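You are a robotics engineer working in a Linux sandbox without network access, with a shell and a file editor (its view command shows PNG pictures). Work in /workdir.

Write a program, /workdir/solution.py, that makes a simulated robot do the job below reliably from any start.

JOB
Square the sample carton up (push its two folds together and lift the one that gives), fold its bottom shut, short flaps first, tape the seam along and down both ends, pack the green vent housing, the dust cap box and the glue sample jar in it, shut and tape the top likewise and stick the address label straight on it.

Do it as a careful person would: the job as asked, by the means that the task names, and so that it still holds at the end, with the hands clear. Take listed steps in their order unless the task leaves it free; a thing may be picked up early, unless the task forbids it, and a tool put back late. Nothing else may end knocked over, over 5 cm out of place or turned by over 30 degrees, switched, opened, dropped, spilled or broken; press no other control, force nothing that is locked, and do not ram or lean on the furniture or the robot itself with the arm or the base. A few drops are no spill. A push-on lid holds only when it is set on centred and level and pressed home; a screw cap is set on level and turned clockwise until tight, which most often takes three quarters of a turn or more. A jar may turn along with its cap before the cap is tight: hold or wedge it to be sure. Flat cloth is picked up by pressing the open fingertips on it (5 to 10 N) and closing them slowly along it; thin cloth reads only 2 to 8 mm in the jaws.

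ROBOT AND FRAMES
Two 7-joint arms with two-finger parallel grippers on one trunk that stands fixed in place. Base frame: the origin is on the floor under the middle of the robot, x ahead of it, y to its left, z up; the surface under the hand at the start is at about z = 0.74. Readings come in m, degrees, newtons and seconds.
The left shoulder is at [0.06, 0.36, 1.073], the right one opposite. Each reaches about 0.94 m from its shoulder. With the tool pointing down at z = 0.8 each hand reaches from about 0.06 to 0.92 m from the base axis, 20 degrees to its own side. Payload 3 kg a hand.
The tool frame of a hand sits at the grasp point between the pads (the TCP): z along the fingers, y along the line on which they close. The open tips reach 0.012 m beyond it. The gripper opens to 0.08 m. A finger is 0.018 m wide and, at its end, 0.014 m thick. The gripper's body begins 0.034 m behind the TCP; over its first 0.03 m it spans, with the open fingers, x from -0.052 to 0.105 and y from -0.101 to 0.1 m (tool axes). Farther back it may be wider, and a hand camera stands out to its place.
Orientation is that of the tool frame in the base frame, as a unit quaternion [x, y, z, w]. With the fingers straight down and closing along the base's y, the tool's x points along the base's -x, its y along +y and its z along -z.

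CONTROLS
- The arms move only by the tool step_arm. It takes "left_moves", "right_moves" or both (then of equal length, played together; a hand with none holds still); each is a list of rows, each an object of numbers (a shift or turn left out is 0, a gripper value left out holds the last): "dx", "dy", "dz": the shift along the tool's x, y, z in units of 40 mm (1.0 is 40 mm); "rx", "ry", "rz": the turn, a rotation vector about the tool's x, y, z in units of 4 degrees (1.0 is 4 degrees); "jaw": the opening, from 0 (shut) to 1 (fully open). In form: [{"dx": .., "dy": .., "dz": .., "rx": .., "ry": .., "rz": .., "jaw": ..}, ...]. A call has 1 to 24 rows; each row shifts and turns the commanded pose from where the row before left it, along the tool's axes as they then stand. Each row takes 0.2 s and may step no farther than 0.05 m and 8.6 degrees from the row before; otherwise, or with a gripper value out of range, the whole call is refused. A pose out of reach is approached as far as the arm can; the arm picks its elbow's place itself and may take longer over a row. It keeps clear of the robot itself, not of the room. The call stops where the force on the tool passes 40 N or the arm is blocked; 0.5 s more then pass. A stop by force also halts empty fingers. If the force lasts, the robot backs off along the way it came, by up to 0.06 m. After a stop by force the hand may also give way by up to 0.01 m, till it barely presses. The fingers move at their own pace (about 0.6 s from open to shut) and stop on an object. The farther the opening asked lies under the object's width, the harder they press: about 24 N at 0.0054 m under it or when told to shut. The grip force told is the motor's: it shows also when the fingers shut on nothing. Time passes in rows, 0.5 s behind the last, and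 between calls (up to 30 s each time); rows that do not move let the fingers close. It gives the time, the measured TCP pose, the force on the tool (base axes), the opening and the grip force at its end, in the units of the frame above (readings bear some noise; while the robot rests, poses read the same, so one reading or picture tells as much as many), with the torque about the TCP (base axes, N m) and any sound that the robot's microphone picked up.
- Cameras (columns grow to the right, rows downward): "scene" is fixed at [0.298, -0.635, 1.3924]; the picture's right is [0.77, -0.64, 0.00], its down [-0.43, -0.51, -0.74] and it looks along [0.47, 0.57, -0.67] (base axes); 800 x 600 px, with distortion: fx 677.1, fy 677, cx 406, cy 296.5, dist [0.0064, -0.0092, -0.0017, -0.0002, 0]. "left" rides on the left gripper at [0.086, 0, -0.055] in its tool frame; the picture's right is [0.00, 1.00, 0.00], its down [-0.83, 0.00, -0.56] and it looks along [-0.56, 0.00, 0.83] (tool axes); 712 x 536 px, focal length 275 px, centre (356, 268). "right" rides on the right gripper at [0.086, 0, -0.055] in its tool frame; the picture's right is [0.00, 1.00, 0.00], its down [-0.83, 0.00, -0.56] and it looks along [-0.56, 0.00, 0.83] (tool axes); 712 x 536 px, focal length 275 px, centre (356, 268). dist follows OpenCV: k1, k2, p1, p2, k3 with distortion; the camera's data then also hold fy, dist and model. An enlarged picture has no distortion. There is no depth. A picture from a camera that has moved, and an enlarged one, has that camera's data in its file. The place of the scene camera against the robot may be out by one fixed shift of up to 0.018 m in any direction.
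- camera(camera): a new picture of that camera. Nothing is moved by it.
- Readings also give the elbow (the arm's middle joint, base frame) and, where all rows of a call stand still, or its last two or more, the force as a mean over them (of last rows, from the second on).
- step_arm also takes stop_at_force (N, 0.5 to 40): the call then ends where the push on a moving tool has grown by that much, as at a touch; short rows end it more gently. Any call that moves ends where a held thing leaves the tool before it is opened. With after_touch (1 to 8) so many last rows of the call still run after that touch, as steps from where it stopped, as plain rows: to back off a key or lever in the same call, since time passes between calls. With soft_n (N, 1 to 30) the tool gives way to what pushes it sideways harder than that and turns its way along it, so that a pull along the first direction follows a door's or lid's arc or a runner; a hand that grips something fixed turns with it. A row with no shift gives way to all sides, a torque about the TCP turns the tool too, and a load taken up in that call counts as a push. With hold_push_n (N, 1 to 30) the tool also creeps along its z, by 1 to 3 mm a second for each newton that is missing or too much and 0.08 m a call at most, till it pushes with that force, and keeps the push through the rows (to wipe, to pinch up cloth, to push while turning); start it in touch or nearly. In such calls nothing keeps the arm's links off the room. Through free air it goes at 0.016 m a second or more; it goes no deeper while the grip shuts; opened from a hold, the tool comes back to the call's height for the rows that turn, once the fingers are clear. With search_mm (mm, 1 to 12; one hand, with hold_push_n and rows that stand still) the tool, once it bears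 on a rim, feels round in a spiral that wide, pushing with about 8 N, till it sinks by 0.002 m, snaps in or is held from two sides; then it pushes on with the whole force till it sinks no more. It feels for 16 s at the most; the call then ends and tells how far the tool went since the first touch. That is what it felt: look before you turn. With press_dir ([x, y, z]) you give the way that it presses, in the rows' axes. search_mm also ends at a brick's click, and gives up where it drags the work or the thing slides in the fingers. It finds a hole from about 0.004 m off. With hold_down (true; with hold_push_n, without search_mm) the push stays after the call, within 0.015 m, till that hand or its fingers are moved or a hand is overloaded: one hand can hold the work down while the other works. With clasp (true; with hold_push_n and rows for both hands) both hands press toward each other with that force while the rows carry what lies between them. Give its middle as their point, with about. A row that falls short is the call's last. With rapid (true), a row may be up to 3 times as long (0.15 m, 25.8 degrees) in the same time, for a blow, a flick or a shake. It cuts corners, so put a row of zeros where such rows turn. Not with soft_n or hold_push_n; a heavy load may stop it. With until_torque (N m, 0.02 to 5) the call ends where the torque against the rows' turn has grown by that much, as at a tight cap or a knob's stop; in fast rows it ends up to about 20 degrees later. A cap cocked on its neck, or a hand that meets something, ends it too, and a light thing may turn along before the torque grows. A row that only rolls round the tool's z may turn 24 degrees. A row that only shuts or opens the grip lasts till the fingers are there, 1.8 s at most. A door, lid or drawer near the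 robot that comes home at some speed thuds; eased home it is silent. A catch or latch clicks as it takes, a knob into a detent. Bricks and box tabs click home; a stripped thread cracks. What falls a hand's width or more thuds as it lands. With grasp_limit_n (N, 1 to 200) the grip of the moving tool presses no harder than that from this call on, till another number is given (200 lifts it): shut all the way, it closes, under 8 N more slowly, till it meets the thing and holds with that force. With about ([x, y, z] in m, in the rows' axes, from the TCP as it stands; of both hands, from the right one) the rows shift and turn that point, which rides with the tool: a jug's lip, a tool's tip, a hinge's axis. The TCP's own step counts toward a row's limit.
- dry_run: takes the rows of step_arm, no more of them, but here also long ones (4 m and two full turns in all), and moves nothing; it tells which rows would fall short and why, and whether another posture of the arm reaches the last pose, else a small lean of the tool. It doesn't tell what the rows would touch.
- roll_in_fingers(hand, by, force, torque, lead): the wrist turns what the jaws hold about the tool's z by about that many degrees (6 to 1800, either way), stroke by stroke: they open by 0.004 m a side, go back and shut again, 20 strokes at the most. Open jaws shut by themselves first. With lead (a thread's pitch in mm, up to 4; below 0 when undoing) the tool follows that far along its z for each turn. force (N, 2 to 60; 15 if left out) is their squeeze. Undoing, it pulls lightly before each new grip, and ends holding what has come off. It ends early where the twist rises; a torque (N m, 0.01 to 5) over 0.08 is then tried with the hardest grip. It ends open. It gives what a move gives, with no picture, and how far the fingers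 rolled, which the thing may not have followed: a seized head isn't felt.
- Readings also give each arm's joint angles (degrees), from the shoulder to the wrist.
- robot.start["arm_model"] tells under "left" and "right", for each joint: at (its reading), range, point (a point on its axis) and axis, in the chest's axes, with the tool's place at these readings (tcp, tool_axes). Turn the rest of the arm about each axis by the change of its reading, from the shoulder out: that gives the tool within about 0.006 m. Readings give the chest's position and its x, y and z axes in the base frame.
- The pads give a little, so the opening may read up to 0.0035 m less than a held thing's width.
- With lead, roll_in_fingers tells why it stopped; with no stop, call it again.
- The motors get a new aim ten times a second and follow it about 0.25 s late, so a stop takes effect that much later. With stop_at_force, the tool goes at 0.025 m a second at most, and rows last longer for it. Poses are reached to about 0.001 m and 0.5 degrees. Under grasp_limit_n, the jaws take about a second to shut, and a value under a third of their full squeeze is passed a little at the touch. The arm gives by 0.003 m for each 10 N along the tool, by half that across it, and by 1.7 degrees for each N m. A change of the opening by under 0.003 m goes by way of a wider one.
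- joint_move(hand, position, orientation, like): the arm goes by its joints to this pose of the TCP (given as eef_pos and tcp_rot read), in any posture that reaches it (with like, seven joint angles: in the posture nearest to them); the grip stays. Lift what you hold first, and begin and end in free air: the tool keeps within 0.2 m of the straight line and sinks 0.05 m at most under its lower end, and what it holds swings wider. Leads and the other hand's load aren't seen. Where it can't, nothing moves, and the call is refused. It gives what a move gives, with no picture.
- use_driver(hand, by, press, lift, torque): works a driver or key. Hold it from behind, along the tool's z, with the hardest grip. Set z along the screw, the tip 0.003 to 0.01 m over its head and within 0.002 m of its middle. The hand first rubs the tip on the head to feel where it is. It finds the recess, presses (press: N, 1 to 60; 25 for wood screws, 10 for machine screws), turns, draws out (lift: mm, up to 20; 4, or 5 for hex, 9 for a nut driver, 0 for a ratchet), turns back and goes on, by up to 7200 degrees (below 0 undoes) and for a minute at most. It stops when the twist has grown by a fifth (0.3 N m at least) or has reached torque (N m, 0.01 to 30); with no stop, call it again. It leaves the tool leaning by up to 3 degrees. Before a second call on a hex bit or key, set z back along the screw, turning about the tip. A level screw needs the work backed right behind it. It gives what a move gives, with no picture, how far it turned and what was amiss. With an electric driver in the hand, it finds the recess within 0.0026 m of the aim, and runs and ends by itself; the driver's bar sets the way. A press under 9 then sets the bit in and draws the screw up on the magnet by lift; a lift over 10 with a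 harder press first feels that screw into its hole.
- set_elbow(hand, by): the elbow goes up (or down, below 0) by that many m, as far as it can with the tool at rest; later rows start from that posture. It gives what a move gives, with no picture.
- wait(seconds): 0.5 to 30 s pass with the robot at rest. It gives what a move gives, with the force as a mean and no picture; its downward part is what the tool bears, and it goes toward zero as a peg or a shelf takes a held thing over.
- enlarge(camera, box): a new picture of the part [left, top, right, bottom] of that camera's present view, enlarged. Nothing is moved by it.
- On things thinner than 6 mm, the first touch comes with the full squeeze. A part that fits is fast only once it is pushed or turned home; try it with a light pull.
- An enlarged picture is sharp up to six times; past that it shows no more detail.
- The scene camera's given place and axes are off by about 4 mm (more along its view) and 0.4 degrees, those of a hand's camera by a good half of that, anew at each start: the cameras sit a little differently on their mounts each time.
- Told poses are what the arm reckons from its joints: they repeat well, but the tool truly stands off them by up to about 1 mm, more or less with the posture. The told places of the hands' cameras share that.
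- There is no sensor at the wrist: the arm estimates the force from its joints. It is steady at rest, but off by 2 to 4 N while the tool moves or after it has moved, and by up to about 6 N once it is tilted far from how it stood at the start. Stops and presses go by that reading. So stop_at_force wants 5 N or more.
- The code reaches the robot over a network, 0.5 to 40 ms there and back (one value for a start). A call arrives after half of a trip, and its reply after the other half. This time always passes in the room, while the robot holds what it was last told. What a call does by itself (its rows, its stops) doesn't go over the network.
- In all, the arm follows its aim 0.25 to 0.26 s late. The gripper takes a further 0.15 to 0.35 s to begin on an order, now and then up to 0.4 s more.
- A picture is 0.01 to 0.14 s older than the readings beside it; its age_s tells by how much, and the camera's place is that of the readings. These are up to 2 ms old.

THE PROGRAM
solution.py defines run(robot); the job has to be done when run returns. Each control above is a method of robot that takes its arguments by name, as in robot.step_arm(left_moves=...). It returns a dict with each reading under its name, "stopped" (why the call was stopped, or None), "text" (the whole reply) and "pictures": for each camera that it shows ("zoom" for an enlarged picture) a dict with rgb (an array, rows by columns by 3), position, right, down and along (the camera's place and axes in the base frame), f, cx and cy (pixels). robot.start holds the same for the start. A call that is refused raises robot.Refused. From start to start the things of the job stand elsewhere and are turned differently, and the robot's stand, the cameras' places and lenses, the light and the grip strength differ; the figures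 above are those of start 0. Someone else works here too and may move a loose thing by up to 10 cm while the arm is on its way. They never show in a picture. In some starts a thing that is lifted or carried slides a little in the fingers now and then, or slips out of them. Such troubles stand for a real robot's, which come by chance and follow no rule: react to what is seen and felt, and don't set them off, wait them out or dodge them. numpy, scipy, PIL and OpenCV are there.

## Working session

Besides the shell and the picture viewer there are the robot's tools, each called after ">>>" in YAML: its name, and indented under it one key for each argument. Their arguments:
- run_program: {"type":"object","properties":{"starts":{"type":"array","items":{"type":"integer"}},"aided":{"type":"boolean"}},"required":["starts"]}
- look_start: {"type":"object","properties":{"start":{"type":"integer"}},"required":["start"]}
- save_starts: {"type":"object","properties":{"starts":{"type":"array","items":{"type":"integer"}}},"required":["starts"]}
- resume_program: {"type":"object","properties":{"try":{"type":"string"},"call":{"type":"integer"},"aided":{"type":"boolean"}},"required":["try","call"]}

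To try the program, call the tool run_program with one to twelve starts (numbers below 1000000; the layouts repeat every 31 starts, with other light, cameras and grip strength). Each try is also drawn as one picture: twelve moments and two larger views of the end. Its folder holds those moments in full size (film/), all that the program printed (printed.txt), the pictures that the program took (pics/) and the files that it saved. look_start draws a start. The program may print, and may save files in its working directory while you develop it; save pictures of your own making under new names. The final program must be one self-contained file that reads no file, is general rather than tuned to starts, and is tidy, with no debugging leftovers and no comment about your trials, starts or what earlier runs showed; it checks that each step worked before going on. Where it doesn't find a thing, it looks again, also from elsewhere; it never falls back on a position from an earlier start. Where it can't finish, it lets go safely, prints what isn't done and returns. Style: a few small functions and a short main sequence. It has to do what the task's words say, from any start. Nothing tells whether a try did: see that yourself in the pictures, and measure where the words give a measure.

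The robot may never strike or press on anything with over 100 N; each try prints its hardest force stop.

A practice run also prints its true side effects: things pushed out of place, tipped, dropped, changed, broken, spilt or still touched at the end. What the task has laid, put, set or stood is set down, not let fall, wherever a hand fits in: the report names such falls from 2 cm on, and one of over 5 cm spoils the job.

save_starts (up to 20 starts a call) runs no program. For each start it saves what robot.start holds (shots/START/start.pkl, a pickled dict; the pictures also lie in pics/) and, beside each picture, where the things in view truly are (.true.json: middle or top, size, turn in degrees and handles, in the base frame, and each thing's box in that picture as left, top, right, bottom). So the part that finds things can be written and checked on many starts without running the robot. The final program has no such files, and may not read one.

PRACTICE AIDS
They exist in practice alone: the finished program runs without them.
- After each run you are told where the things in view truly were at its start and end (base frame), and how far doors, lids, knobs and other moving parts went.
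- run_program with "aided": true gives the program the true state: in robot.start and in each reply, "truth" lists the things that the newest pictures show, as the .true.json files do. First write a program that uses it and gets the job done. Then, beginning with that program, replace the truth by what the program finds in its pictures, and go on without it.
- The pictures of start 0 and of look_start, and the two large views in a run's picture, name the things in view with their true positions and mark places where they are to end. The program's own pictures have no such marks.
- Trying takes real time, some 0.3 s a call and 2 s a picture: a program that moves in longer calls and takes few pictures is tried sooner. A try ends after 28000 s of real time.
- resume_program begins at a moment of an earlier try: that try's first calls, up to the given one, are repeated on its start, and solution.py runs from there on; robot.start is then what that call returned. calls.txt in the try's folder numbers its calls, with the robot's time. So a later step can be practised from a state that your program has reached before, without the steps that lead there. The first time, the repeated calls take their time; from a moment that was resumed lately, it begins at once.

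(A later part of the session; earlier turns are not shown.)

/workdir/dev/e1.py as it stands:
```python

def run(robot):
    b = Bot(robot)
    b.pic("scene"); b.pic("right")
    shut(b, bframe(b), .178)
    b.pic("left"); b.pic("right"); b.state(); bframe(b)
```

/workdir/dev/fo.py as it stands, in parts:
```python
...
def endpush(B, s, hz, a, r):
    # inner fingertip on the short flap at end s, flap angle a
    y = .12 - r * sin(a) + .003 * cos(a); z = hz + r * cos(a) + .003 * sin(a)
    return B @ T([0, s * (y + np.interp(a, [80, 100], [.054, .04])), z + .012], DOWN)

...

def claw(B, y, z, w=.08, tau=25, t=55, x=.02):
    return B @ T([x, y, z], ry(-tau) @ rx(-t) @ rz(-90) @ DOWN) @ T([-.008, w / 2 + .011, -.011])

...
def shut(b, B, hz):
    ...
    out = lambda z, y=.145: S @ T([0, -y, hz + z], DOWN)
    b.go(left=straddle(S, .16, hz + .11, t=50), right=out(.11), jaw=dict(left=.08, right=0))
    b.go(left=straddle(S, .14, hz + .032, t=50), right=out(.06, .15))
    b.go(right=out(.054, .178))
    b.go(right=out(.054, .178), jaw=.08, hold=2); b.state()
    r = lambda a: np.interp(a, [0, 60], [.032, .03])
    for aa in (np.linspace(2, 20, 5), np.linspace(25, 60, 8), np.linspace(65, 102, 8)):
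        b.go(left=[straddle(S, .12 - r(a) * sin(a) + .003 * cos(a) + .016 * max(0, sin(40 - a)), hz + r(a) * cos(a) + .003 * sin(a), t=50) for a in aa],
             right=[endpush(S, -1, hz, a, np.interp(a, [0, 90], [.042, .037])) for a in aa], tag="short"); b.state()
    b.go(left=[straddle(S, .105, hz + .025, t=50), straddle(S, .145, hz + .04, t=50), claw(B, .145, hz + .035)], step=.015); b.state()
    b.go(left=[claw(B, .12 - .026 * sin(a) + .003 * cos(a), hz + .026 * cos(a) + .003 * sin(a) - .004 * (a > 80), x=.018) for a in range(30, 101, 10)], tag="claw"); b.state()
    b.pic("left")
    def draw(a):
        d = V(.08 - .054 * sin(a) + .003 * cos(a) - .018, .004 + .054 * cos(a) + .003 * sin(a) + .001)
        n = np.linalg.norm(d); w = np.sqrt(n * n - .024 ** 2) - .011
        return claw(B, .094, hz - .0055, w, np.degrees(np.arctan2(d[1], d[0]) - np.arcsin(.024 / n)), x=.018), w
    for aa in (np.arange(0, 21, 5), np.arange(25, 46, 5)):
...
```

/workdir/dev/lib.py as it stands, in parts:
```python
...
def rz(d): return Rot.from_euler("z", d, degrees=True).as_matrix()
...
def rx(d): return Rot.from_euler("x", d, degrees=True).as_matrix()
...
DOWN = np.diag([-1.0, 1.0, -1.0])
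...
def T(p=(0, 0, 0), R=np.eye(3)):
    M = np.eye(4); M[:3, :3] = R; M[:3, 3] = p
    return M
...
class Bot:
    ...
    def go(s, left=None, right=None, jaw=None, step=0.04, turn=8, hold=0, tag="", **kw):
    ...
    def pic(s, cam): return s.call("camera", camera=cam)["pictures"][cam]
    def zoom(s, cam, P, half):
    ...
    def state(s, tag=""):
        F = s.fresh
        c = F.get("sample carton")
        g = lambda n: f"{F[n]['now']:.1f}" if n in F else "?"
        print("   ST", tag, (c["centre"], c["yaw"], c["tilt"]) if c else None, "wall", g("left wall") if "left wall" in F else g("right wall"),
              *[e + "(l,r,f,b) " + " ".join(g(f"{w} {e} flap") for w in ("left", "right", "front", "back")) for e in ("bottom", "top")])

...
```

>>> resume_program:
  try: "022_start17"
  call: 67
  aided: true

```text
start 17: the program ran to its end; ended at 139 s after 15 calls; force stops 0; side effects: lab carton left bottom is still touched; lab carton back bottom is still touched; lab carton right bottom is still touched; lab carton front bottom is still touched; picture: runs/025_start17/film.png
truly, at the start (base frame, m): sample carton middle [0.687, -0.195, 0.742], turned -98.0 degrees; green vent housing middle [0.57, 0.078, 0.755], turned -88.0 degrees; sample carton inside top [0.643, -0.189, 0.823], turned -98.0 degrees; dust cap box middle [0.677, 0.145, 0.758], turned -1.0 degrees; glue sample jar middle [0.888, -0.111, 0.762], turned -27.0 degrees; address label middle [0.89, 0.084, 0.815], turned -110.0 degrees; sample carton back bottom flap middle [0.574, -0.341, 0.751], turned to 0.0 degrees (shut 90.0, open 0.0); sample carton right bottom flap middle [0.573, -0.381, 0.745], turned to -0.0 degrees (shut 90.0, open 0.0); sample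 carton back wall middle [0.665, -0.353, 0.751], turned to 178.0 degrees (shut 90.0, open 0.0); sample carton right wall middle [0.659, -0.393, 0.745], turned to 2.0 degrees (shut 90.0, open 0.0); sample carton front bottom flap middle [0.597, -0.182, 0.742], turned to 0.0 degrees (shut 90.0, open 0.0); sample carton left bottom flap middle [0.606, -0.143, 0.748], turned to 0.0 degrees (shut 90.0, open 0.0); sample carton back top flap middle [0.755, -0.366, 0.751], turned to 0.0 degrees (shut 90.0, open 0.0); sample carton right top flap middle [0.746, -0.405, 0.745], turned to -0.0 degrees (shut 90.0, open 0.0); sample carton left wall middle [0.693, -0.155, 0.748], turned to 2.0 degrees (shut 90.0, open 0.0); sample carton front top flap middle [0.778, -0.208, 0.742], turned to 0.0 degrees (shut 90.0, open 0.0)
truly, at the end (base frame, m): sample carton middle [0.648, -0.25, 0.871], turned -19.0 degrees; glue sample jar middle [0.888, -0.111, 0.762], turned -27.0 degrees; address label middle [0.89, 0.084, 0.815], turned -110.0 degrees; sample carton right bottom flap middle [0.755, -0.199, 0.914], turned to 95.6 degrees (shut 90.0, open 0.0); sample carton right wall middle [0.793, -0.213, 0.871], turned to 87.6 degrees (shut 90.0, open 0.0); sample carton left bottom flap middle [0.601, -0.149, 0.917], turned to 90.7 degrees (shut 90.0, open 0.0); sample carton left wall middle [0.563, -0.134, 0.871], turned to 87.6 degrees (shut 90.0, open 0.0); sample carton back bottom flap middle [0.703, -0.113, 0.959], turned to 23.1 degrees (shut 90.0, open 0.0); sample carton back wall middle [0.708, -0.097, 0.871], turned to 92.4 degrees (shut 90.0, open 0.0); sample carton right top flap middle [0.793, -0.214, 0.784], turned to -0.0 degrees (shut 90.0, open 0.0); sample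 carton front bottom flap middle [0.648, -0.249, 0.962], turned to 1.1 degrees (shut 90.0, open 0.0); sample carton left top flap middle [0.563, -0.134, 0.784], turned to -0.0 degrees (shut 90.0, open 0.0); sample carton front top flap middle [0.649, -0.246, 0.78], turned to 5.5 degrees (shut 90.0, open 0.0); leaflet middle [1.096, -0.368, 0.873], turned -98.0 degrees; label feeder middle [0.914, 0.075, 0.777], turned -110.0 degrees
truly, parts that move: sample carton back bottom flap turns from 90 (shut) to 0 (open) degrees: 0 at the start, -0.2 to 23.1 on the way, 23.1 at the end; sample carton right bottom flap turns from 90 (shut) to 0 (open) degrees: -0 at the start, -0 to 96.1 on the way, 95.6 at the end; sample carton back wall turns from 90 (shut) to 0 (open) degrees: 178 at the start, 89.5 to 178 on the way, 92.4 at the end; sample carton right wall turns from 90 (shut) to 0 (open) degrees: 2 at the start, 2 to 90.5 on the way, 87.6 at the end; sample carton front bottom flap turns from 90 (shut) to 0 (open) degrees: 0 at the start, -1.6 to 1.1 on the way, 1.1 at the end; sample carton left bottom flap turns from 90 (shut) to 0 (open) degrees: 0 at the start, 0 to 100.2 on the way, 90.7 at the end; sample carton back top flap turns from 90 (shut) to 0 (open) degrees: 0 at the start, -4.5 to 0.8 on the way, -4.5 at the end; sample carton right top flap turns from 90 (shut) to 0 (open) degrees: -0 at the start, -0 to -0 on the way, -0 at the end
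```

```bash
cd /workdir && ./pr 190 | tail -n +5 | sed -E 's/ q\[[^]]*\]?//; s/\(l,r,f,b\)//g'; ./mo 2 500 -4
```

```text
#4 120s l [ 541 -121 964] e[0 0 0] a0.5 F[2 0 2] o0.0801
#4 120s r [ 814 -231 978] e[ 1 -1 0] a0.3 F[ 2 -1 -1] o0.0
#5 121s r [ 840 -240 972] e[ 1 -1 0] a0.3 F[ 0 0 -1] o0.0
#6 123s r [ 840 -241 972] e[ 0 -1 0] a0.2 F[ 1 0 -1] o0.0798
 ST ([0.644, -0.234, 0.871], -22.0, 90) wall 89.9 bottom 0.9 3.3 0.1 0.0 top -0.0 -0.0 0.4 ?
#7 124s short l [ 559 -130 962] e[-3 -1 0] a0.5 F[-6 5 4] o0.0801
#7 124s short r [ 828 -237 970] e[ 2 -3 0] a0.5 F[ 6 -3 -1] o0.0792
 ST ([0.651, -0.238, 0.872], -22.0, 90) wall 90.2 bottom 17.4 18.4 0.0 0.0 top -0.0 -0.0 0.4 ?
#8 126s short l [ 579 -138 952] e[-3 -1 4] a0.4 F[-8 3 9] o0.0801
#8 126s short r [ 808 -229 954] e[ 2 -3 2] a0.5 F[ 7 -3 2] o0.0792
 ST ([0.652, -0.238, 0.871], -22.0, 90) wall 90.1 bottom 49.5 56.7 -1.6 0.0 top -0.0 -0.0 0.4 ?
#9 129s short l [ 586 -141 937] e[-2 -1 9] a0.9 F[-3 3 16] o0.0798
#9 129s short r [ 790 -222 929] e[ 1 -2 4] a0.3 F[ 2 -4 5] o0.0798
 ST ([0.653, -0.239, 0.871], -22.0, 90) wall 90.5 bottom 84.1 93.9 -1.6 -0.2 top -0.0 -0.0 0.3 ?
#10 132s l [563 -49 987] e[-1 -1 1] a0.1 F[0 0 4] o0.0801
 ST ([0.653, -0.238, 0.871], -22.0, 90) wall 90.5 bottom 41.2 95.7 -1.4 -0.2 top -0.0 -0.0 -0.2 ?
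#11 134s claw l [610 -69 950] e[-1 0 4] a0.6 F[-1 0 14] o0.0798
 ST ([0.652, -0.238, 0.871], -22.0, 90) wall 89.9 bottom 96.6 95.9 -1.3 -0.2 top -0.0 -0.0 ? 0.8
#13 136s draw l [605 -81 948] e[0 1 4] a0.9 F[1 3 9] o0.0591
 ST ([0.651, -0.24, 0.871], -21.0, 90) wall 89.5 bottom 100.2 96.1 -1.3 15.2 top -0.0 -0.0 ? 0.2
#14 139s draw l [604 -89 947] e[2 2 8] a0.6 F[ 2 6 17] o0.0361
 ST ([0.648, -0.25, 0.871], -19.0, 90) wall 87.6 bottom 90.7 95.6 1.1 23.1 top -0.0 -0.0 ? -4.5
Traceback (most recent call last):
 File "solution.py", line 216, in run
 try: _run(robot)
 ~~~~^^^^^^^
 File "solution.py", line 211, in run
 shut(b, bframe(b), .178)
 ~~~~^^^^^^^^^^^^^^^^^^^^
 File "solution.py", line 198, in shut
 assert b.T["back bottom flap"]["now"] > 30
 ^^^^^^^^^^^^^^^^^^^^^^^^^^^^^^^^^^^
AssertionError
```

```bash
cd /workdir && python3 - <<'E'
s=open('/workdir/dev/fo.py').read()
s=s.replace('''    return B @ T([0, s * (y + np.interp(a, [80, 100], [.054, .04])), z + .012], DOWN)''','''    return B @ T([0, s * y, z], rx(-s * np.interp(a, [10, 80], [0, 10])) @ DOWN) @ T([0, s * np.interp(a, [70, 95], [.054, .042]), -.012])''')
s=s.replace('np.interp(a, [0, 90], [.042, .037])','np.interp(a, [0, 70, 95], [.042, .038, .026])')
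open('/workdir/dev/fo.py','w').write(s)
E
./mk dev/fo.py dev/e1.py
```

```text
(no output)
```

>>> resume_program:
  try: "022_start17"
  call: 67
  aided: true

```text
start 17: the program ran to its end; ended at 139 s after 15 calls; force stops 0; side effects: lab carton left bottom is still touched; lab carton back bottom is still touched; lab carton right bottom is still touched; picture: runs/026_start17/film.png
truly, at the start (base frame, m): sample carton middle [0.687, -0.195, 0.742], turned -98.0 degrees; green vent housing middle [0.57, 0.078, 0.755], turned -88.0 degrees; sample carton inside top [0.643, -0.189, 0.823], turned -98.0 degrees; dust cap box middle [0.677, 0.145, 0.758], turned -1.0 degrees; glue sample jar middle [0.888, -0.111, 0.762], turned -27.0 degrees; address label middle [0.89, 0.084, 0.815], turned -110.0 degrees; sample carton back bottom flap middle [0.574, -0.341, 0.751], turned to 0.0 degrees (shut 90.0, open 0.0); sample carton right bottom flap middle [0.573, -0.381, 0.745], turned to -0.0 degrees (shut 90.0, open 0.0); sample carton back wall middle [0.665, -0.353, 0.751], turned to 178.0 degrees (shut 90.0, open 0.0); sample carton right wall middle [0.659, -0.393, 0.745], turned to 2.0 degrees (shut 90.0, open 0.0); sample carton front bottom flap middle [0.597, -0.182, 0.742], turned to 0.0 degrees (shut 90.0, open 0.0); sample carton left bottom flap middle [0.606, -0.143, 0.748], turned to 0.0 degrees (shut 90.0, open 0.0); sample carton back top flap middle [0.755, -0.366, 0.751], turned to 0.0 degrees (shut 90.0, open 0.0); sample carton right top flap middle [0.746, -0.405, 0.745], turned to -0.0 degrees (shut 90.0, open 0.0); sample carton left wall middle [0.693, -0.155, 0.748], turned to 2.0 degrees (shut 90.0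, open 0.0); sample carton front top flap middle [0.778, -0.208, 0.742], turned to 0.0 degrees (shut 90.0, open 0.0)
truly, at the end (base frame, m): sample carton middle [0.649, -0.25, 0.871], turned -18.0 degrees; sample carton inside top [0.675, -0.172, 0.916], turned -18.0 degrees; glue sample jar middle [0.888, -0.111, 0.762], turned -27.0 degrees; address label middle [0.89, 0.084, 0.815], turned -110.0 degrees; sample carton right wall middle [0.794, -0.212, 0.871], turned to 87.6 degrees (shut 90.0, open 0.0); sample carton right bottom flap middle [0.755, -0.197, 0.917], turned to 91.0 degrees (shut 90.0, open 0.0); sample carton left bottom flap middle [0.6, -0.149, 0.916], turned to 92.4 degrees (shut 90.0, open 0.0); sample carton left wall middle [0.562, -0.134, 0.871], turned to 87.6 degrees (shut 90.0, open 0.0); sample carton back bottom flap middle [0.702, -0.111, 0.96], turned to 22.1 degrees (shut 90.0, open 0.0); sample carton back wall middle [0.707, -0.097, 0.871], turned to 92.4 degrees (shut 90.0, open 0.0); sample carton right top flap middle [0.794, -0.212, 0.784], turned to -0.0 degrees (shut 90.0, open 0.0); sample carton front bottom flap middle [0.649, -0.25, 0.963], turned to -1.2 degrees (shut 90.0, open 0.0); sample carton left top flap middle [0.562, -0.134, 0.784], turned to -0.0 degrees (shut 90.0, open 0.0); sample carton front top flap middle [0.65, -0.247, 0.78], turned to 4.0 degrees (shut 90.0, open 0.0); leaflet middle [1.096, -0.368, 0.873], turned -98.0 degrees; label feeder middle [0.914, 0.075, 0.777], turned -110.0 degrees
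truly, parts that move: sample carton back bottom flap turns from 90 (shut) to 0 (open) degrees: 0 at the start, -0.7 to 22.1 on the way, 22.1 at the end; sample carton right bottom flap turns from 90 (shut) to 0 (open) degrees: -0 at the start, -0 to 91 on the way, 91 at the end; sample carton back wall turns from 90 (shut) to 0 (open) degrees: 178 at the start, 89.6 to 178 on the way, 92.4 at the end; sample carton right wall turns from 90 (shut) to 0 (open) degrees: 2 at the start, 2 to 90.4 on the way, 87.6 at the end; sample carton front bottom flap turns from 90 (shut) to 0 (open) degrees: 0 at the start, -1.2 to 0.1 on the way, -1.2 at the end; sample carton left bottom flap turns from 90 (shut) to 0 (open) degrees: 0 at the start, 0 to 99.4 on the way, 92.4 at the end; sample carton back top flap turns from 90 (shut) to 0 (open) degrees: 0 at the start, -2.9 to 1.7 on the way, -2.9 at the end; sample carton right top flap turns from 90 (shut) to 0 (open) degrees: -0 at the start, -0 to -0 on the way, -0 at the end
```

```bash
cd /workdir && ./pr 190 | tail -n +16 | sed -E 's/ q\[[^]]*\]?//; s/\(l,r,f,b\)//g'; ./mo 2 500 -4
```

```text
#9 129s short l [ 586 -140 937] e[-2 -1 9] a1.5 F[-3 4 17] o0.0801
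#9 129s short r [ 803 -227 926] e[ 1 -2 6] a0.5 F[ 1 -3 7] o0.0798
 ST ([0.653, -0.238, 0.871], -22.0, 90) wall 90.4 bottom 83.2 87.7 -1.2 -0.7 top -0.0 -0.0 -0.1 ?
#10 132s l [563 -49 988] e[ 0 -1 2] a0.5 F[0 0 4] o0.0801
 ST ([0.652, -0.238, 0.871], -22.0, 90) wall 90.3 bottom 40.7 90.0 -1.2 -0.7 top -0.0 -0.0 -0.6 ?
#11 134s claw l [609 -69 950] e[-1 0 5] a0.5 F[-3 3 14] o0.0795
 ST ([0.652, -0.238, 0.871], -22.0, 90) wall 89.9 bottom 96.2 90.8 -1.2 -0.7 top -0.0 -0.0 ? 1.7
#13 136s draw l [606 -81 948] e[0 1 4] a1.1 F[1 4 9] o0.0588
 ST ([0.651, -0.24, 0.871], -21.0, 90) wall 89.2 bottom 99.4 91.0 -1.2 14.6 top -0.0 -0.0 ? 0.9
#14 139s draw l [603 -88 946] e[2 3 8] a0.7 F[ 1 8 17] o0.0361
 ST ([0.649, -0.25, 0.871], -18.0, 90) wall 87.6 bottom 92.4 91.0 -1.2 22.1 top -0.0 -0.0 ? -2.9
Traceback (most recent call last):
 File "solution.py", line 216, in run
 try: _run(robot)
 ~~~~^^^^^^^
 File "solution.py", line 211, in run
 shut(b, bframe(b), .178)
 ~~~~^^^^^^^^^^^^^^^^^^^^
 File "solution.py", line 198, in shut
 assert b.T["back bottom flap"]["now"] > 30
 ^^^^^^^^^^^^^^^^^^^^^^^^^^^^^^^^^^^
AssertionError
```

```bash
cd /workdir && cp dev/e1.py dev/e3.py && cat > dev/e2.py <<'E'

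def run(robot):
    b = Bot(robot)
    b.pic("left"); b.pic("right"); b.zoom("scene", [.6, -.1, .96], .1)
E
./mk dev/fo.py dev/e2.py
```

```text
(no output)
```

>>> resume_program:
  try: "026_start17"
  call: 81

```text
start 17: the program ran to its end; ended at 139 s after 4 calls; force stops 0; side effects: lab carton left bottom is still touched; lab carton back bottom is still touched; lab carton right bottom is still touched; picture: runs/027_start17/film.png
truly, at the start (base frame, m): sample carton middle [0.687, -0.195, 0.742], turned -98.0 degrees; green vent housing middle [0.57, 0.078, 0.755], turned -88.0 degrees; sample carton inside top [0.643, -0.189, 0.823], turned -98.0 degrees; dust cap box middle [0.677, 0.145, 0.758], turned -1.0 degrees; glue sample jar middle [0.888, -0.111, 0.762], turned -27.0 degrees; address label middle [0.89, 0.084, 0.815], turned -110.0 degrees; sample carton back bottom flap middle [0.574, -0.341, 0.751], turned to 0.0 degrees (shut 90.0, open 0.0); sample carton right bottom flap middle [0.573, -0.381, 0.745], turned to -0.0 degrees (shut 90.0, open 0.0); sample carton back wall middle [0.665, -0.353, 0.751], turned to 178.0 degrees (shut 90.0, open 0.0); sample carton right wall middle [0.659, -0.393, 0.745], turned to 2.0 degrees (shut 90.0, open 0.0); sample carton front bottom flap middle [0.597, -0.182, 0.742], turned to 0.0 degrees (shut 90.0, open 0.0); sample carton left bottom flap middle [0.606, -0.143, 0.748], turned to 0.0 degrees (shut 90.0, open 0.0); sample carton back top flap middle [0.755, -0.366, 0.751], turned to 0.0 degrees (shut 90.0, open 0.0); sample carton right top flap middle [0.746, -0.405, 0.745], turned to -0.0 degrees (shut 90.0, open 0.0); sample carton left wall middle [0.693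, -0.155, 0.748], turned to 2.0 degrees (shut 90.0, open 0.0); sample carton front top flap middle [0.778, -0.208, 0.742], turned to 0.0 degrees (shut 90.0, open 0.0)
truly, at the end (base frame, m): sample carton middle [0.649, -0.25, 0.871], turned -18.0 degrees; sample carton inside top [0.675, -0.172, 0.916], turned -18.0 degrees; glue sample jar middle [0.888, -0.111, 0.762], turned -27.0 degrees; address label middle [0.89, 0.084, 0.815], turned -110.0 degrees; sample carton right wall middle [0.794, -0.212, 0.871], turned to 87.6 degrees (shut 90.0, open 0.0); sample carton right bottom flap middle [0.755, -0.197, 0.917], turned to 91.0 degrees (shut 90.0, open 0.0); sample carton left bottom flap middle [0.6, -0.149, 0.916], turned to 92.4 degrees (shut 90.0, open 0.0); sample carton left wall middle [0.562, -0.134, 0.871], turned to 87.6 degrees (shut 90.0, open 0.0); sample carton back bottom flap middle [0.702, -0.111, 0.96], turned to 22.1 degrees (shut 90.0, open 0.0); sample carton back wall middle [0.707, -0.097, 0.871], turned to 92.4 degrees (shut 90.0, open 0.0); sample carton right top flap middle [0.794, -0.212, 0.784], turned to -0.0 degrees (shut 90.0, open 0.0); sample carton front bottom flap middle [0.649, -0.25, 0.963], turned to -1.2 degrees (shut 90.0, open 0.0); sample carton left top flap middle [0.562, -0.134, 0.784], turned to -0.0 degrees (shut 90.0, open 0.0); sample carton back top flap middle [0.708, -0.095, 0.78], turned to -2.9 degrees (shut 90.0, open 0.0); sample carton front top flap middle [0.65, -0.247, 0.78], turned to 4.0 degrees (shut 90.0, open 0.0); leaflet middle [1.096, -0.368, 0.873], turned -98.0 degrees
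truly, parts that move: sample carton back bottom flap turns from 90 (shut) to 0 (open) degrees: 0 at the start, -0.7 to 22.1 on the way, 22.1 at the end; sample carton right bottom flap turns from 90 (shut) to 0 (open) degrees: -0 at the start, -0 to 91 on the way, 91 at the end; sample carton back wall turns from 90 (shut) to 0 (open) degrees: 178 at the start, 89.6 to 178 on the way, 92.4 at the end; sample carton right wall turns from 90 (shut) to 0 (open) degrees: 2 at the start, 2 to 90.4 on the way, 87.6 at the end; sample carton front bottom flap turns from 90 (shut) to 0 (open) degrees: 0 at the start, -1.2 to 0.1 on the way, -1.2 at the end; sample carton left bottom flap turns from 90 (shut) to 0 (open) degrees: 0 at the start, 0 to 99.4 on the way, 92.4 at the end; sample carton back top flap turns from 90 (shut) to 0 (open) degrees: 0 at the start, -2.9 to 1.7 on the way, -2.9 at the end; sample carton right top flap turns from 90 (shut) to 0 (open) degrees: -0 at the start, -0 to -0 on the way, -0 at the end
```

```bash
cd /workdir; R='left|right' G='left|right|zoom' ./mo 3 600 -3
```

```text
(no output)
```

View /workdir/v/m.jpg

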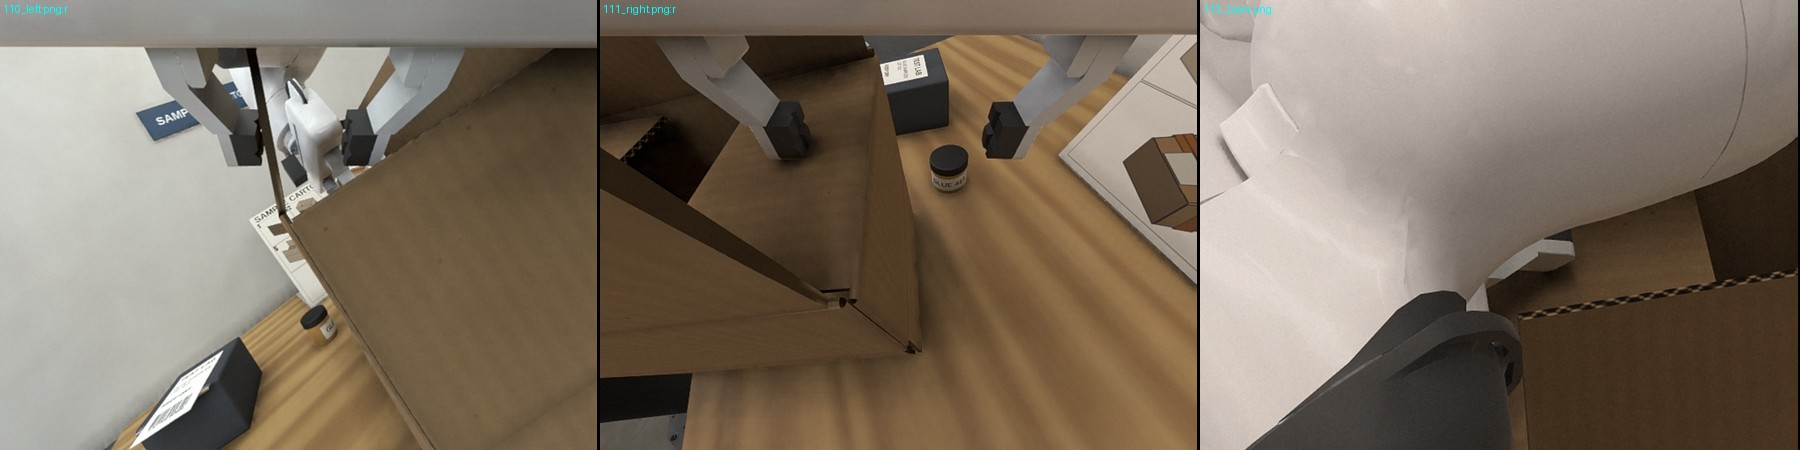

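```bash
cd /workdir && python3 - <<'E'
s=open('/workdir/dev/fo.py').read()
s=s.replace('tau=25, t=55, x=.02','tau=28, t=70, x=.02').replace('.024 ** 2','.021 ** 2').replace('arcsin(.024','arcsin(.021').replace('claw(B, .094, hz - .0055','claw(B, .096, hz - .004')
open('/workdir/dev/fo.py','w').write(s)
E
./mk dev/fo.py dev/e1.py
```

```text
(no output)
```

>>> resume_program:
  try: "022_start17"
  call: 67
  aided: true

```text
start 17: the program ran to its end; ended at 139 s after 15 calls; force stops 0; side effects: lab carton left bottom is still touched; lab carton back bottom is still touched; lab carton right bottom is still touched; picture: runs/028_start17/film.png
truly, at the start (base frame, m): sample carton middle [0.687, -0.195, 0.742], turned -98.0 degrees; green vent housing middle [0.57, 0.078, 0.755], turned -88.0 degrees; sample carton inside top [0.643, -0.189, 0.823], turned -98.0 degrees; dust cap box middle [0.677, 0.145, 0.758], turned -1.0 degrees; glue sample jar middle [0.888, -0.111, 0.762], turned -27.0 degrees; address label middle [0.89, 0.084, 0.815], turned -110.0 degrees; sample carton back bottom flap middle [0.574, -0.341, 0.751], turned to 0.0 degrees (shut 90.0, open 0.0); sample carton right bottom flap middle [0.573, -0.381, 0.745], turned to -0.0 degrees (shut 90.0, open 0.0); sample carton back wall middle [0.665, -0.353, 0.751], turned to 178.0 degrees (shut 90.0, open 0.0); sample carton right wall middle [0.659, -0.393, 0.745], turned to 2.0 degrees (shut 90.0, open 0.0); sample carton front bottom flap middle [0.597, -0.182, 0.742], turned to 0.0 degrees (shut 90.0, open 0.0); sample carton left bottom flap middle [0.606, -0.143, 0.748], turned to 0.0 degrees (shut 90.0, open 0.0); sample carton back top flap middle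 [0.755, -0.366, 0.751], turned to 0.0 degrees (shut 90.0, open 0.0); sample carton right top flap middle [0.746, -0.405, 0.745], turned to -0.0 degrees (shut 90.0, open 0.0); sample carton left wall middle [0.693, -0.155, 0.748], turned to 2.0 degrees (shut 90.0, open 0.0); sample carton front top flap middle [0.778, -0.208, 0.742], turned to 0.0 degrees (shut 90.0, open 0.0)
truly, at the end (base frame, m): sample carton middle [0.65, -0.251, 0.871], turned -17.0 degrees; glue sample jar middle [0.888, -0.111, 0.762], turned -27.0 degrees; address label middle [0.89, 0.084, 0.815], turned -110.0 degrees; sample carton right wall middle [0.794, -0.21, 0.871], turned to 87.6 degrees (shut 90.0, open 0.0); sample carton right bottom flap middle [0.755, -0.197, 0.916], turned to 92.4 degrees (shut 90.0, open 0.0); sample carton left bottom flap middle [0.6, -0.151, 0.921], turned to 86.5 degrees (shut 90.0, open 0.0); sample carton left wall middle [0.561, -0.137, 0.871], turned to 87.6 degrees (shut 90.0, open 0.0); sample carton back bottom flap middle [0.701, -0.109, 0.961], turned to 18.8 degrees (shut 90.0, open 0.0); sample carton back wall middle [0.705, -0.097, 0.871], turned to 92.4 degrees (shut 90.0, open 0.0); sample carton right top flap middle [0.794, -0.21, 0.784], turned to -0.0 degrees (shut 90.0, open 0.0); sample carton front bottom flap middle [0.65, -0.252, 0.963], turned to -1.3 degrees (shut 90.0, open 0.0); sample carton left top flap middle [0.561, -0.137, 0.784], turned to -0.0 degrees (shut 90.0, open 0.0); sample carton back top flap middle [0.706, -0.095, 0.78], turned to -3.0 degrees (shut 90.0, open 0.0); sample carton front top flap middle [0.651, -0.248, 0.78], turned to 3.9 degrees (shut 90.0, open 0.0); leaflet middle [1.096, -0.368, 0.873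], turned -98.0 degrees; label feeder middle [0.914, 0.075, 0.777], turned -110.0 degrees
truly, parts that move: sample carton back bottom flap turns from 90 (shut) to 0 (open) degrees: 0 at the start, -0.2 to 18.8 on the way, 18.8 at the end; sample carton right bottom flap turns from 90 (shut) to 0 (open) degrees: -0 at the start, -0 to 92.4 on the way, 92.4 at the end; sample carton back wall turns from 90 (shut) to 0 (open) degrees: 178 at the start, 89.7 to 178 on the way, 92.4 at the end; sample carton right wall turns from 90 (shut) to 0 (open) degrees: 2 at the start, 2 to 90.3 on the way, 87.6 at the end; sample carton front bottom flap turns from 90 (shut) to 0 (open) degrees: 0 at the start, -1.8 to 0.1 on the way, -1.3 at the end; sample carton left bottom flap turns from 90 (shut) to 0 (open) degrees: 0 at the start, 0 to 96.7 on the way, 86.5 at the end; sample carton back top flap turns from 90 (shut) to 0 (open) degrees: 0 at the start, -3 to 1.7 on the way, -3 at the end; sample carton right top flap turns from 90 (shut) to 0 (open) degrees: -0 at the start, -0 to -0 on the way, -0 at the end
```

```bash
cd /workdir && ./pr 190 | tail -n +19 | sed -E 's/\(l,r,f,b\)//g'; ./mo 2 500 -4
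```

```text
#10 132s l [560 -49 988] e[-1 -1 1] a0.1 F[0 0 5] o0.0801 q[ 34 14 10 125 -130 42 117]
 ST ([0.652, -0.237, 0.871], -22.0, 90) wall 90.3 bottom 40.7 91.3 -1.4 -0.2 top -0.0 -0.0 -0.5 ?
#11 134s claw l [606 -69 951] e[-1 0 5] a0.3 F[-2 2 15] o0.0795 q[ 33 25 10 115 -133 43 118]
 ST ([0.652, -0.237, 0.871], -22.0, 90) wall 90.0 bottom 96.7 91.9 -1.4 -0.2 top -0.0 -0.0 ? 1.7
#13 136s draw l [601 -79 950] e[1 1 4] a1.3 F[ 2 2 10] o0.0602 q[ 35 26 10 115 -130 46 112]
 ST ([0.651, -0.239, 0.871], -21.0, 90) wall 89.6 bottom 95.7 92.3 -1.4 14.7 top -0.0 -0.0 ? 1.1
#14 138s draw l [599 -88 949] e[2 2 8] a0.8 F[ 1 8 19] o0.0375 q[ 36 27 10 114 -128 48 108]
 ST ([0.65, -0.251, 0.871], -17.0, 90) wall 87.6 bottom 86.5 92.4 -1.3 18.8 top -0.0 -0.0 ? -3.0
Traceback (most recent call last):
 File "solution.py", line 216, in run
 try: _run(robot)
 ~~~~^^^^^^^
 File "solution.py", line 211, in run
 shut(b, bframe(b), .178)
 ~~~~^^^^^^^^^^^^^^^^^^^^
 File "solution.py", line 198, in shut
 assert b.T["back bottom flap"]["now"] > 30
 ^^^^^^^^^^^^^^^^^^^^^^^^^^^^^^^^^^^
AssertionError
```

```bash
cd /workdir && cat > dev/e2.py <<'E'

def run(robot):
    b = Bot(robot)
    b.pic("left"); b.zoom("left", [.6, -.07, .95], .05)
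    b.go(right=T([0, 0, .1]) @ b.cmd["right"])
    b.go(right=T([.72, -.2, 1.06], rz(160) @ DOWN)); b.pic("right"); b.state()
    b.zoom("right", [.6, -.09, .96], .08)
E
./mk dev/fo.py dev/e2.py
```

```text
(no output)
```

>>> resume_program:
  try: "028_start17"
  call: 81
  aided: true

```text
start 17: the program ran to its end; ended at 143 s after 6 calls; force stops 0; side effects: lab carton left bottom is still touched; lab carton back bottom is still touched; picture: runs/029_start17/film.png
truly, at the start (base frame, m): sample carton middle [0.687, -0.195, 0.742], turned -98.0 degrees; green vent housing middle [0.57, 0.078, 0.755], turned -88.0 degrees; sample carton inside top [0.643, -0.189, 0.823], turned -98.0 degrees; dust cap box middle [0.677, 0.145, 0.758], turned -1.0 degrees; glue sample jar middle [0.888, -0.111, 0.762], turned -27.0 degrees; address label middle [0.89, 0.084, 0.815], turned -110.0 degrees; sample carton back bottom flap middle [0.574, -0.341, 0.751], turned to 0.0 degrees (shut 90.0, open 0.0); sample carton right bottom flap middle [0.573, -0.381, 0.745], turned to -0.0 degrees (shut 90.0, open 0.0); sample carton back wall middle [0.665, -0.353, 0.751], turned to 178.0 degrees (shut 90.0, open 0.0); sample carton right wall middle [0.659, -0.393, 0.745], turned to 2.0 degrees (shut 90.0, open 0.0); sample carton front bottom flap middle [0.597, -0.182, 0.742], turned to 0.0 degrees (shut 90.0, open 0.0); sample carton left bottom flap middle [0.606, -0.143, 0.748], turned to 0.0 degrees (shut 90.0, open 0.0); sample carton back top flap middle [0.755, -0.366, 0.751], turned to 0.0 degrees (shut 90.0, open 0.0); sample carton right top flap middle [0.746, -0.405, 0.745], turned to -0.0 degrees (shut 90.0, open 0.0);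 sample carton left wall middle [0.693, -0.155, 0.748], turned to 2.0 degrees (shut 90.0, open 0.0); sample carton front top flap middle [0.778, -0.208, 0.742], turned to 0.0 degrees (shut 90.0, open 0.0)
truly, at the end (base frame, m): sample carton middle [0.647, -0.258, 0.871], turned -20.0 degrees; green vent housing middle [0.57, 0.078, 0.755], turned -88.0 degrees; sample carton inside top [0.675, -0.181, 0.916], turned -20.0 degrees; dust cap box middle [0.677, 0.145, 0.758], turned -1.0 degrees; glue sample jar middle [0.888, -0.111, 0.762], turned -27.0 degrees; address label middle [0.89, 0.084, 0.815], turned -110.0 degrees; sample carton left bottom flap middle [0.599, -0.153, 0.917], turned to 91.6 degrees (shut 90.0, open 0.0); sample carton left wall middle [0.56, -0.139, 0.871], turned to 90.3 degrees (shut 90.0, open 0.0); sample carton back bottom flap middle [0.698, -0.116, 0.961], turned to 18.2 degrees (shut 90.0, open 0.0); sample carton back wall middle [0.702, -0.104, 0.871], turned to 89.7 degrees (shut 90.0, open 0.0); sample carton front bottom flap middle [0.647, -0.259, 0.963], turned to -1.3 degrees (shut 90.0, open 0.0); sample carton right bottom flap middle [0.752, -0.209, 0.925], turned to 80.5 degrees (shut 90.0, open 0.0); sample carton left top flap middle [0.56, -0.139, 0.784], turned to -0.0 degrees (shut 90.0, open 0.0); sample carton back top flap middle [0.703, -0.101, 0.78], turned to -4.3 degrees (shut 90.0, open 0.0); sample carton right wall middle [0.789, -0.222, 0.871], turned to 90.3 degrees (shut 90.0, open 0.0); sample carton front top flap middle [0.649, -0.254, 0.78], turned to 5.2 degrees (shut 90.0, open 0.0)
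truly, parts that move: sample carton back bottom flap turns from 90 (shut) to 0 (open) degrees: 0 at the start, -0.2 to 18.8 on the way, 18.2 at the end; sample carton right bottom flap turns from 90 (shut) to 0 (open) degrees: -0 at the start, -0 to 92.4 on the way, 80.5 at the end; sample carton back wall turns from 90 (shut) to 0 (open) degrees: 178 at the start, 89.7 to 178 on the way, 89.7 at the end; sample carton right wall turns from 90 (shut) to 0 (open) degrees: 2 at the start, 2 to 90.3 on the way, 90.3 at the end; sample carton front bottom flap turns from 90 (shut) to 0 (open) degrees: 0 at the start, -1.8 to 0.1 on the way, -1.3 at the end; sample carton left bottom flap turns from 90 (shut) to 0 (open) degrees: 0 at the start, 0 to 96.7 on the way, 91.6 at the end; sample carton back top flap turns from 90 (shut) to 0 (open) degrees: 0 at the start, -4.3 to 1.7 on the way, -4.3 at the end; sample carton right top flap turns from 90 (shut) to 0 (open) degrees: -0 at the start, -0 to -0 on the way, -0 at the end
```

```bash
cd /workdir; ./pr; G='left|right|zoom' ./mo 2 600 -4
```

```text
runs/029_start17
#3 140s r [ 803 -225 1020] e[ 1 2 -3] a0.4 F[ 0 1 -2] o0.0801 q[ 0 59 24 35 -15 96 -54]
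#4 143s r [ 721 -198 1056] e[ 1 2 -4] a0.3 F[ 0 0 -2] o0.0801 q[ -21 31 44 87 -23 71 -133]
 ST ([0.647, -0.258, 0.871], -20.0, 90) wall 90.3 bottom(l,r,f,b) 91.6 80.5 -1.3 18.2 top(l,r,f,b) -0.0 ? 5.2 -4.3
```

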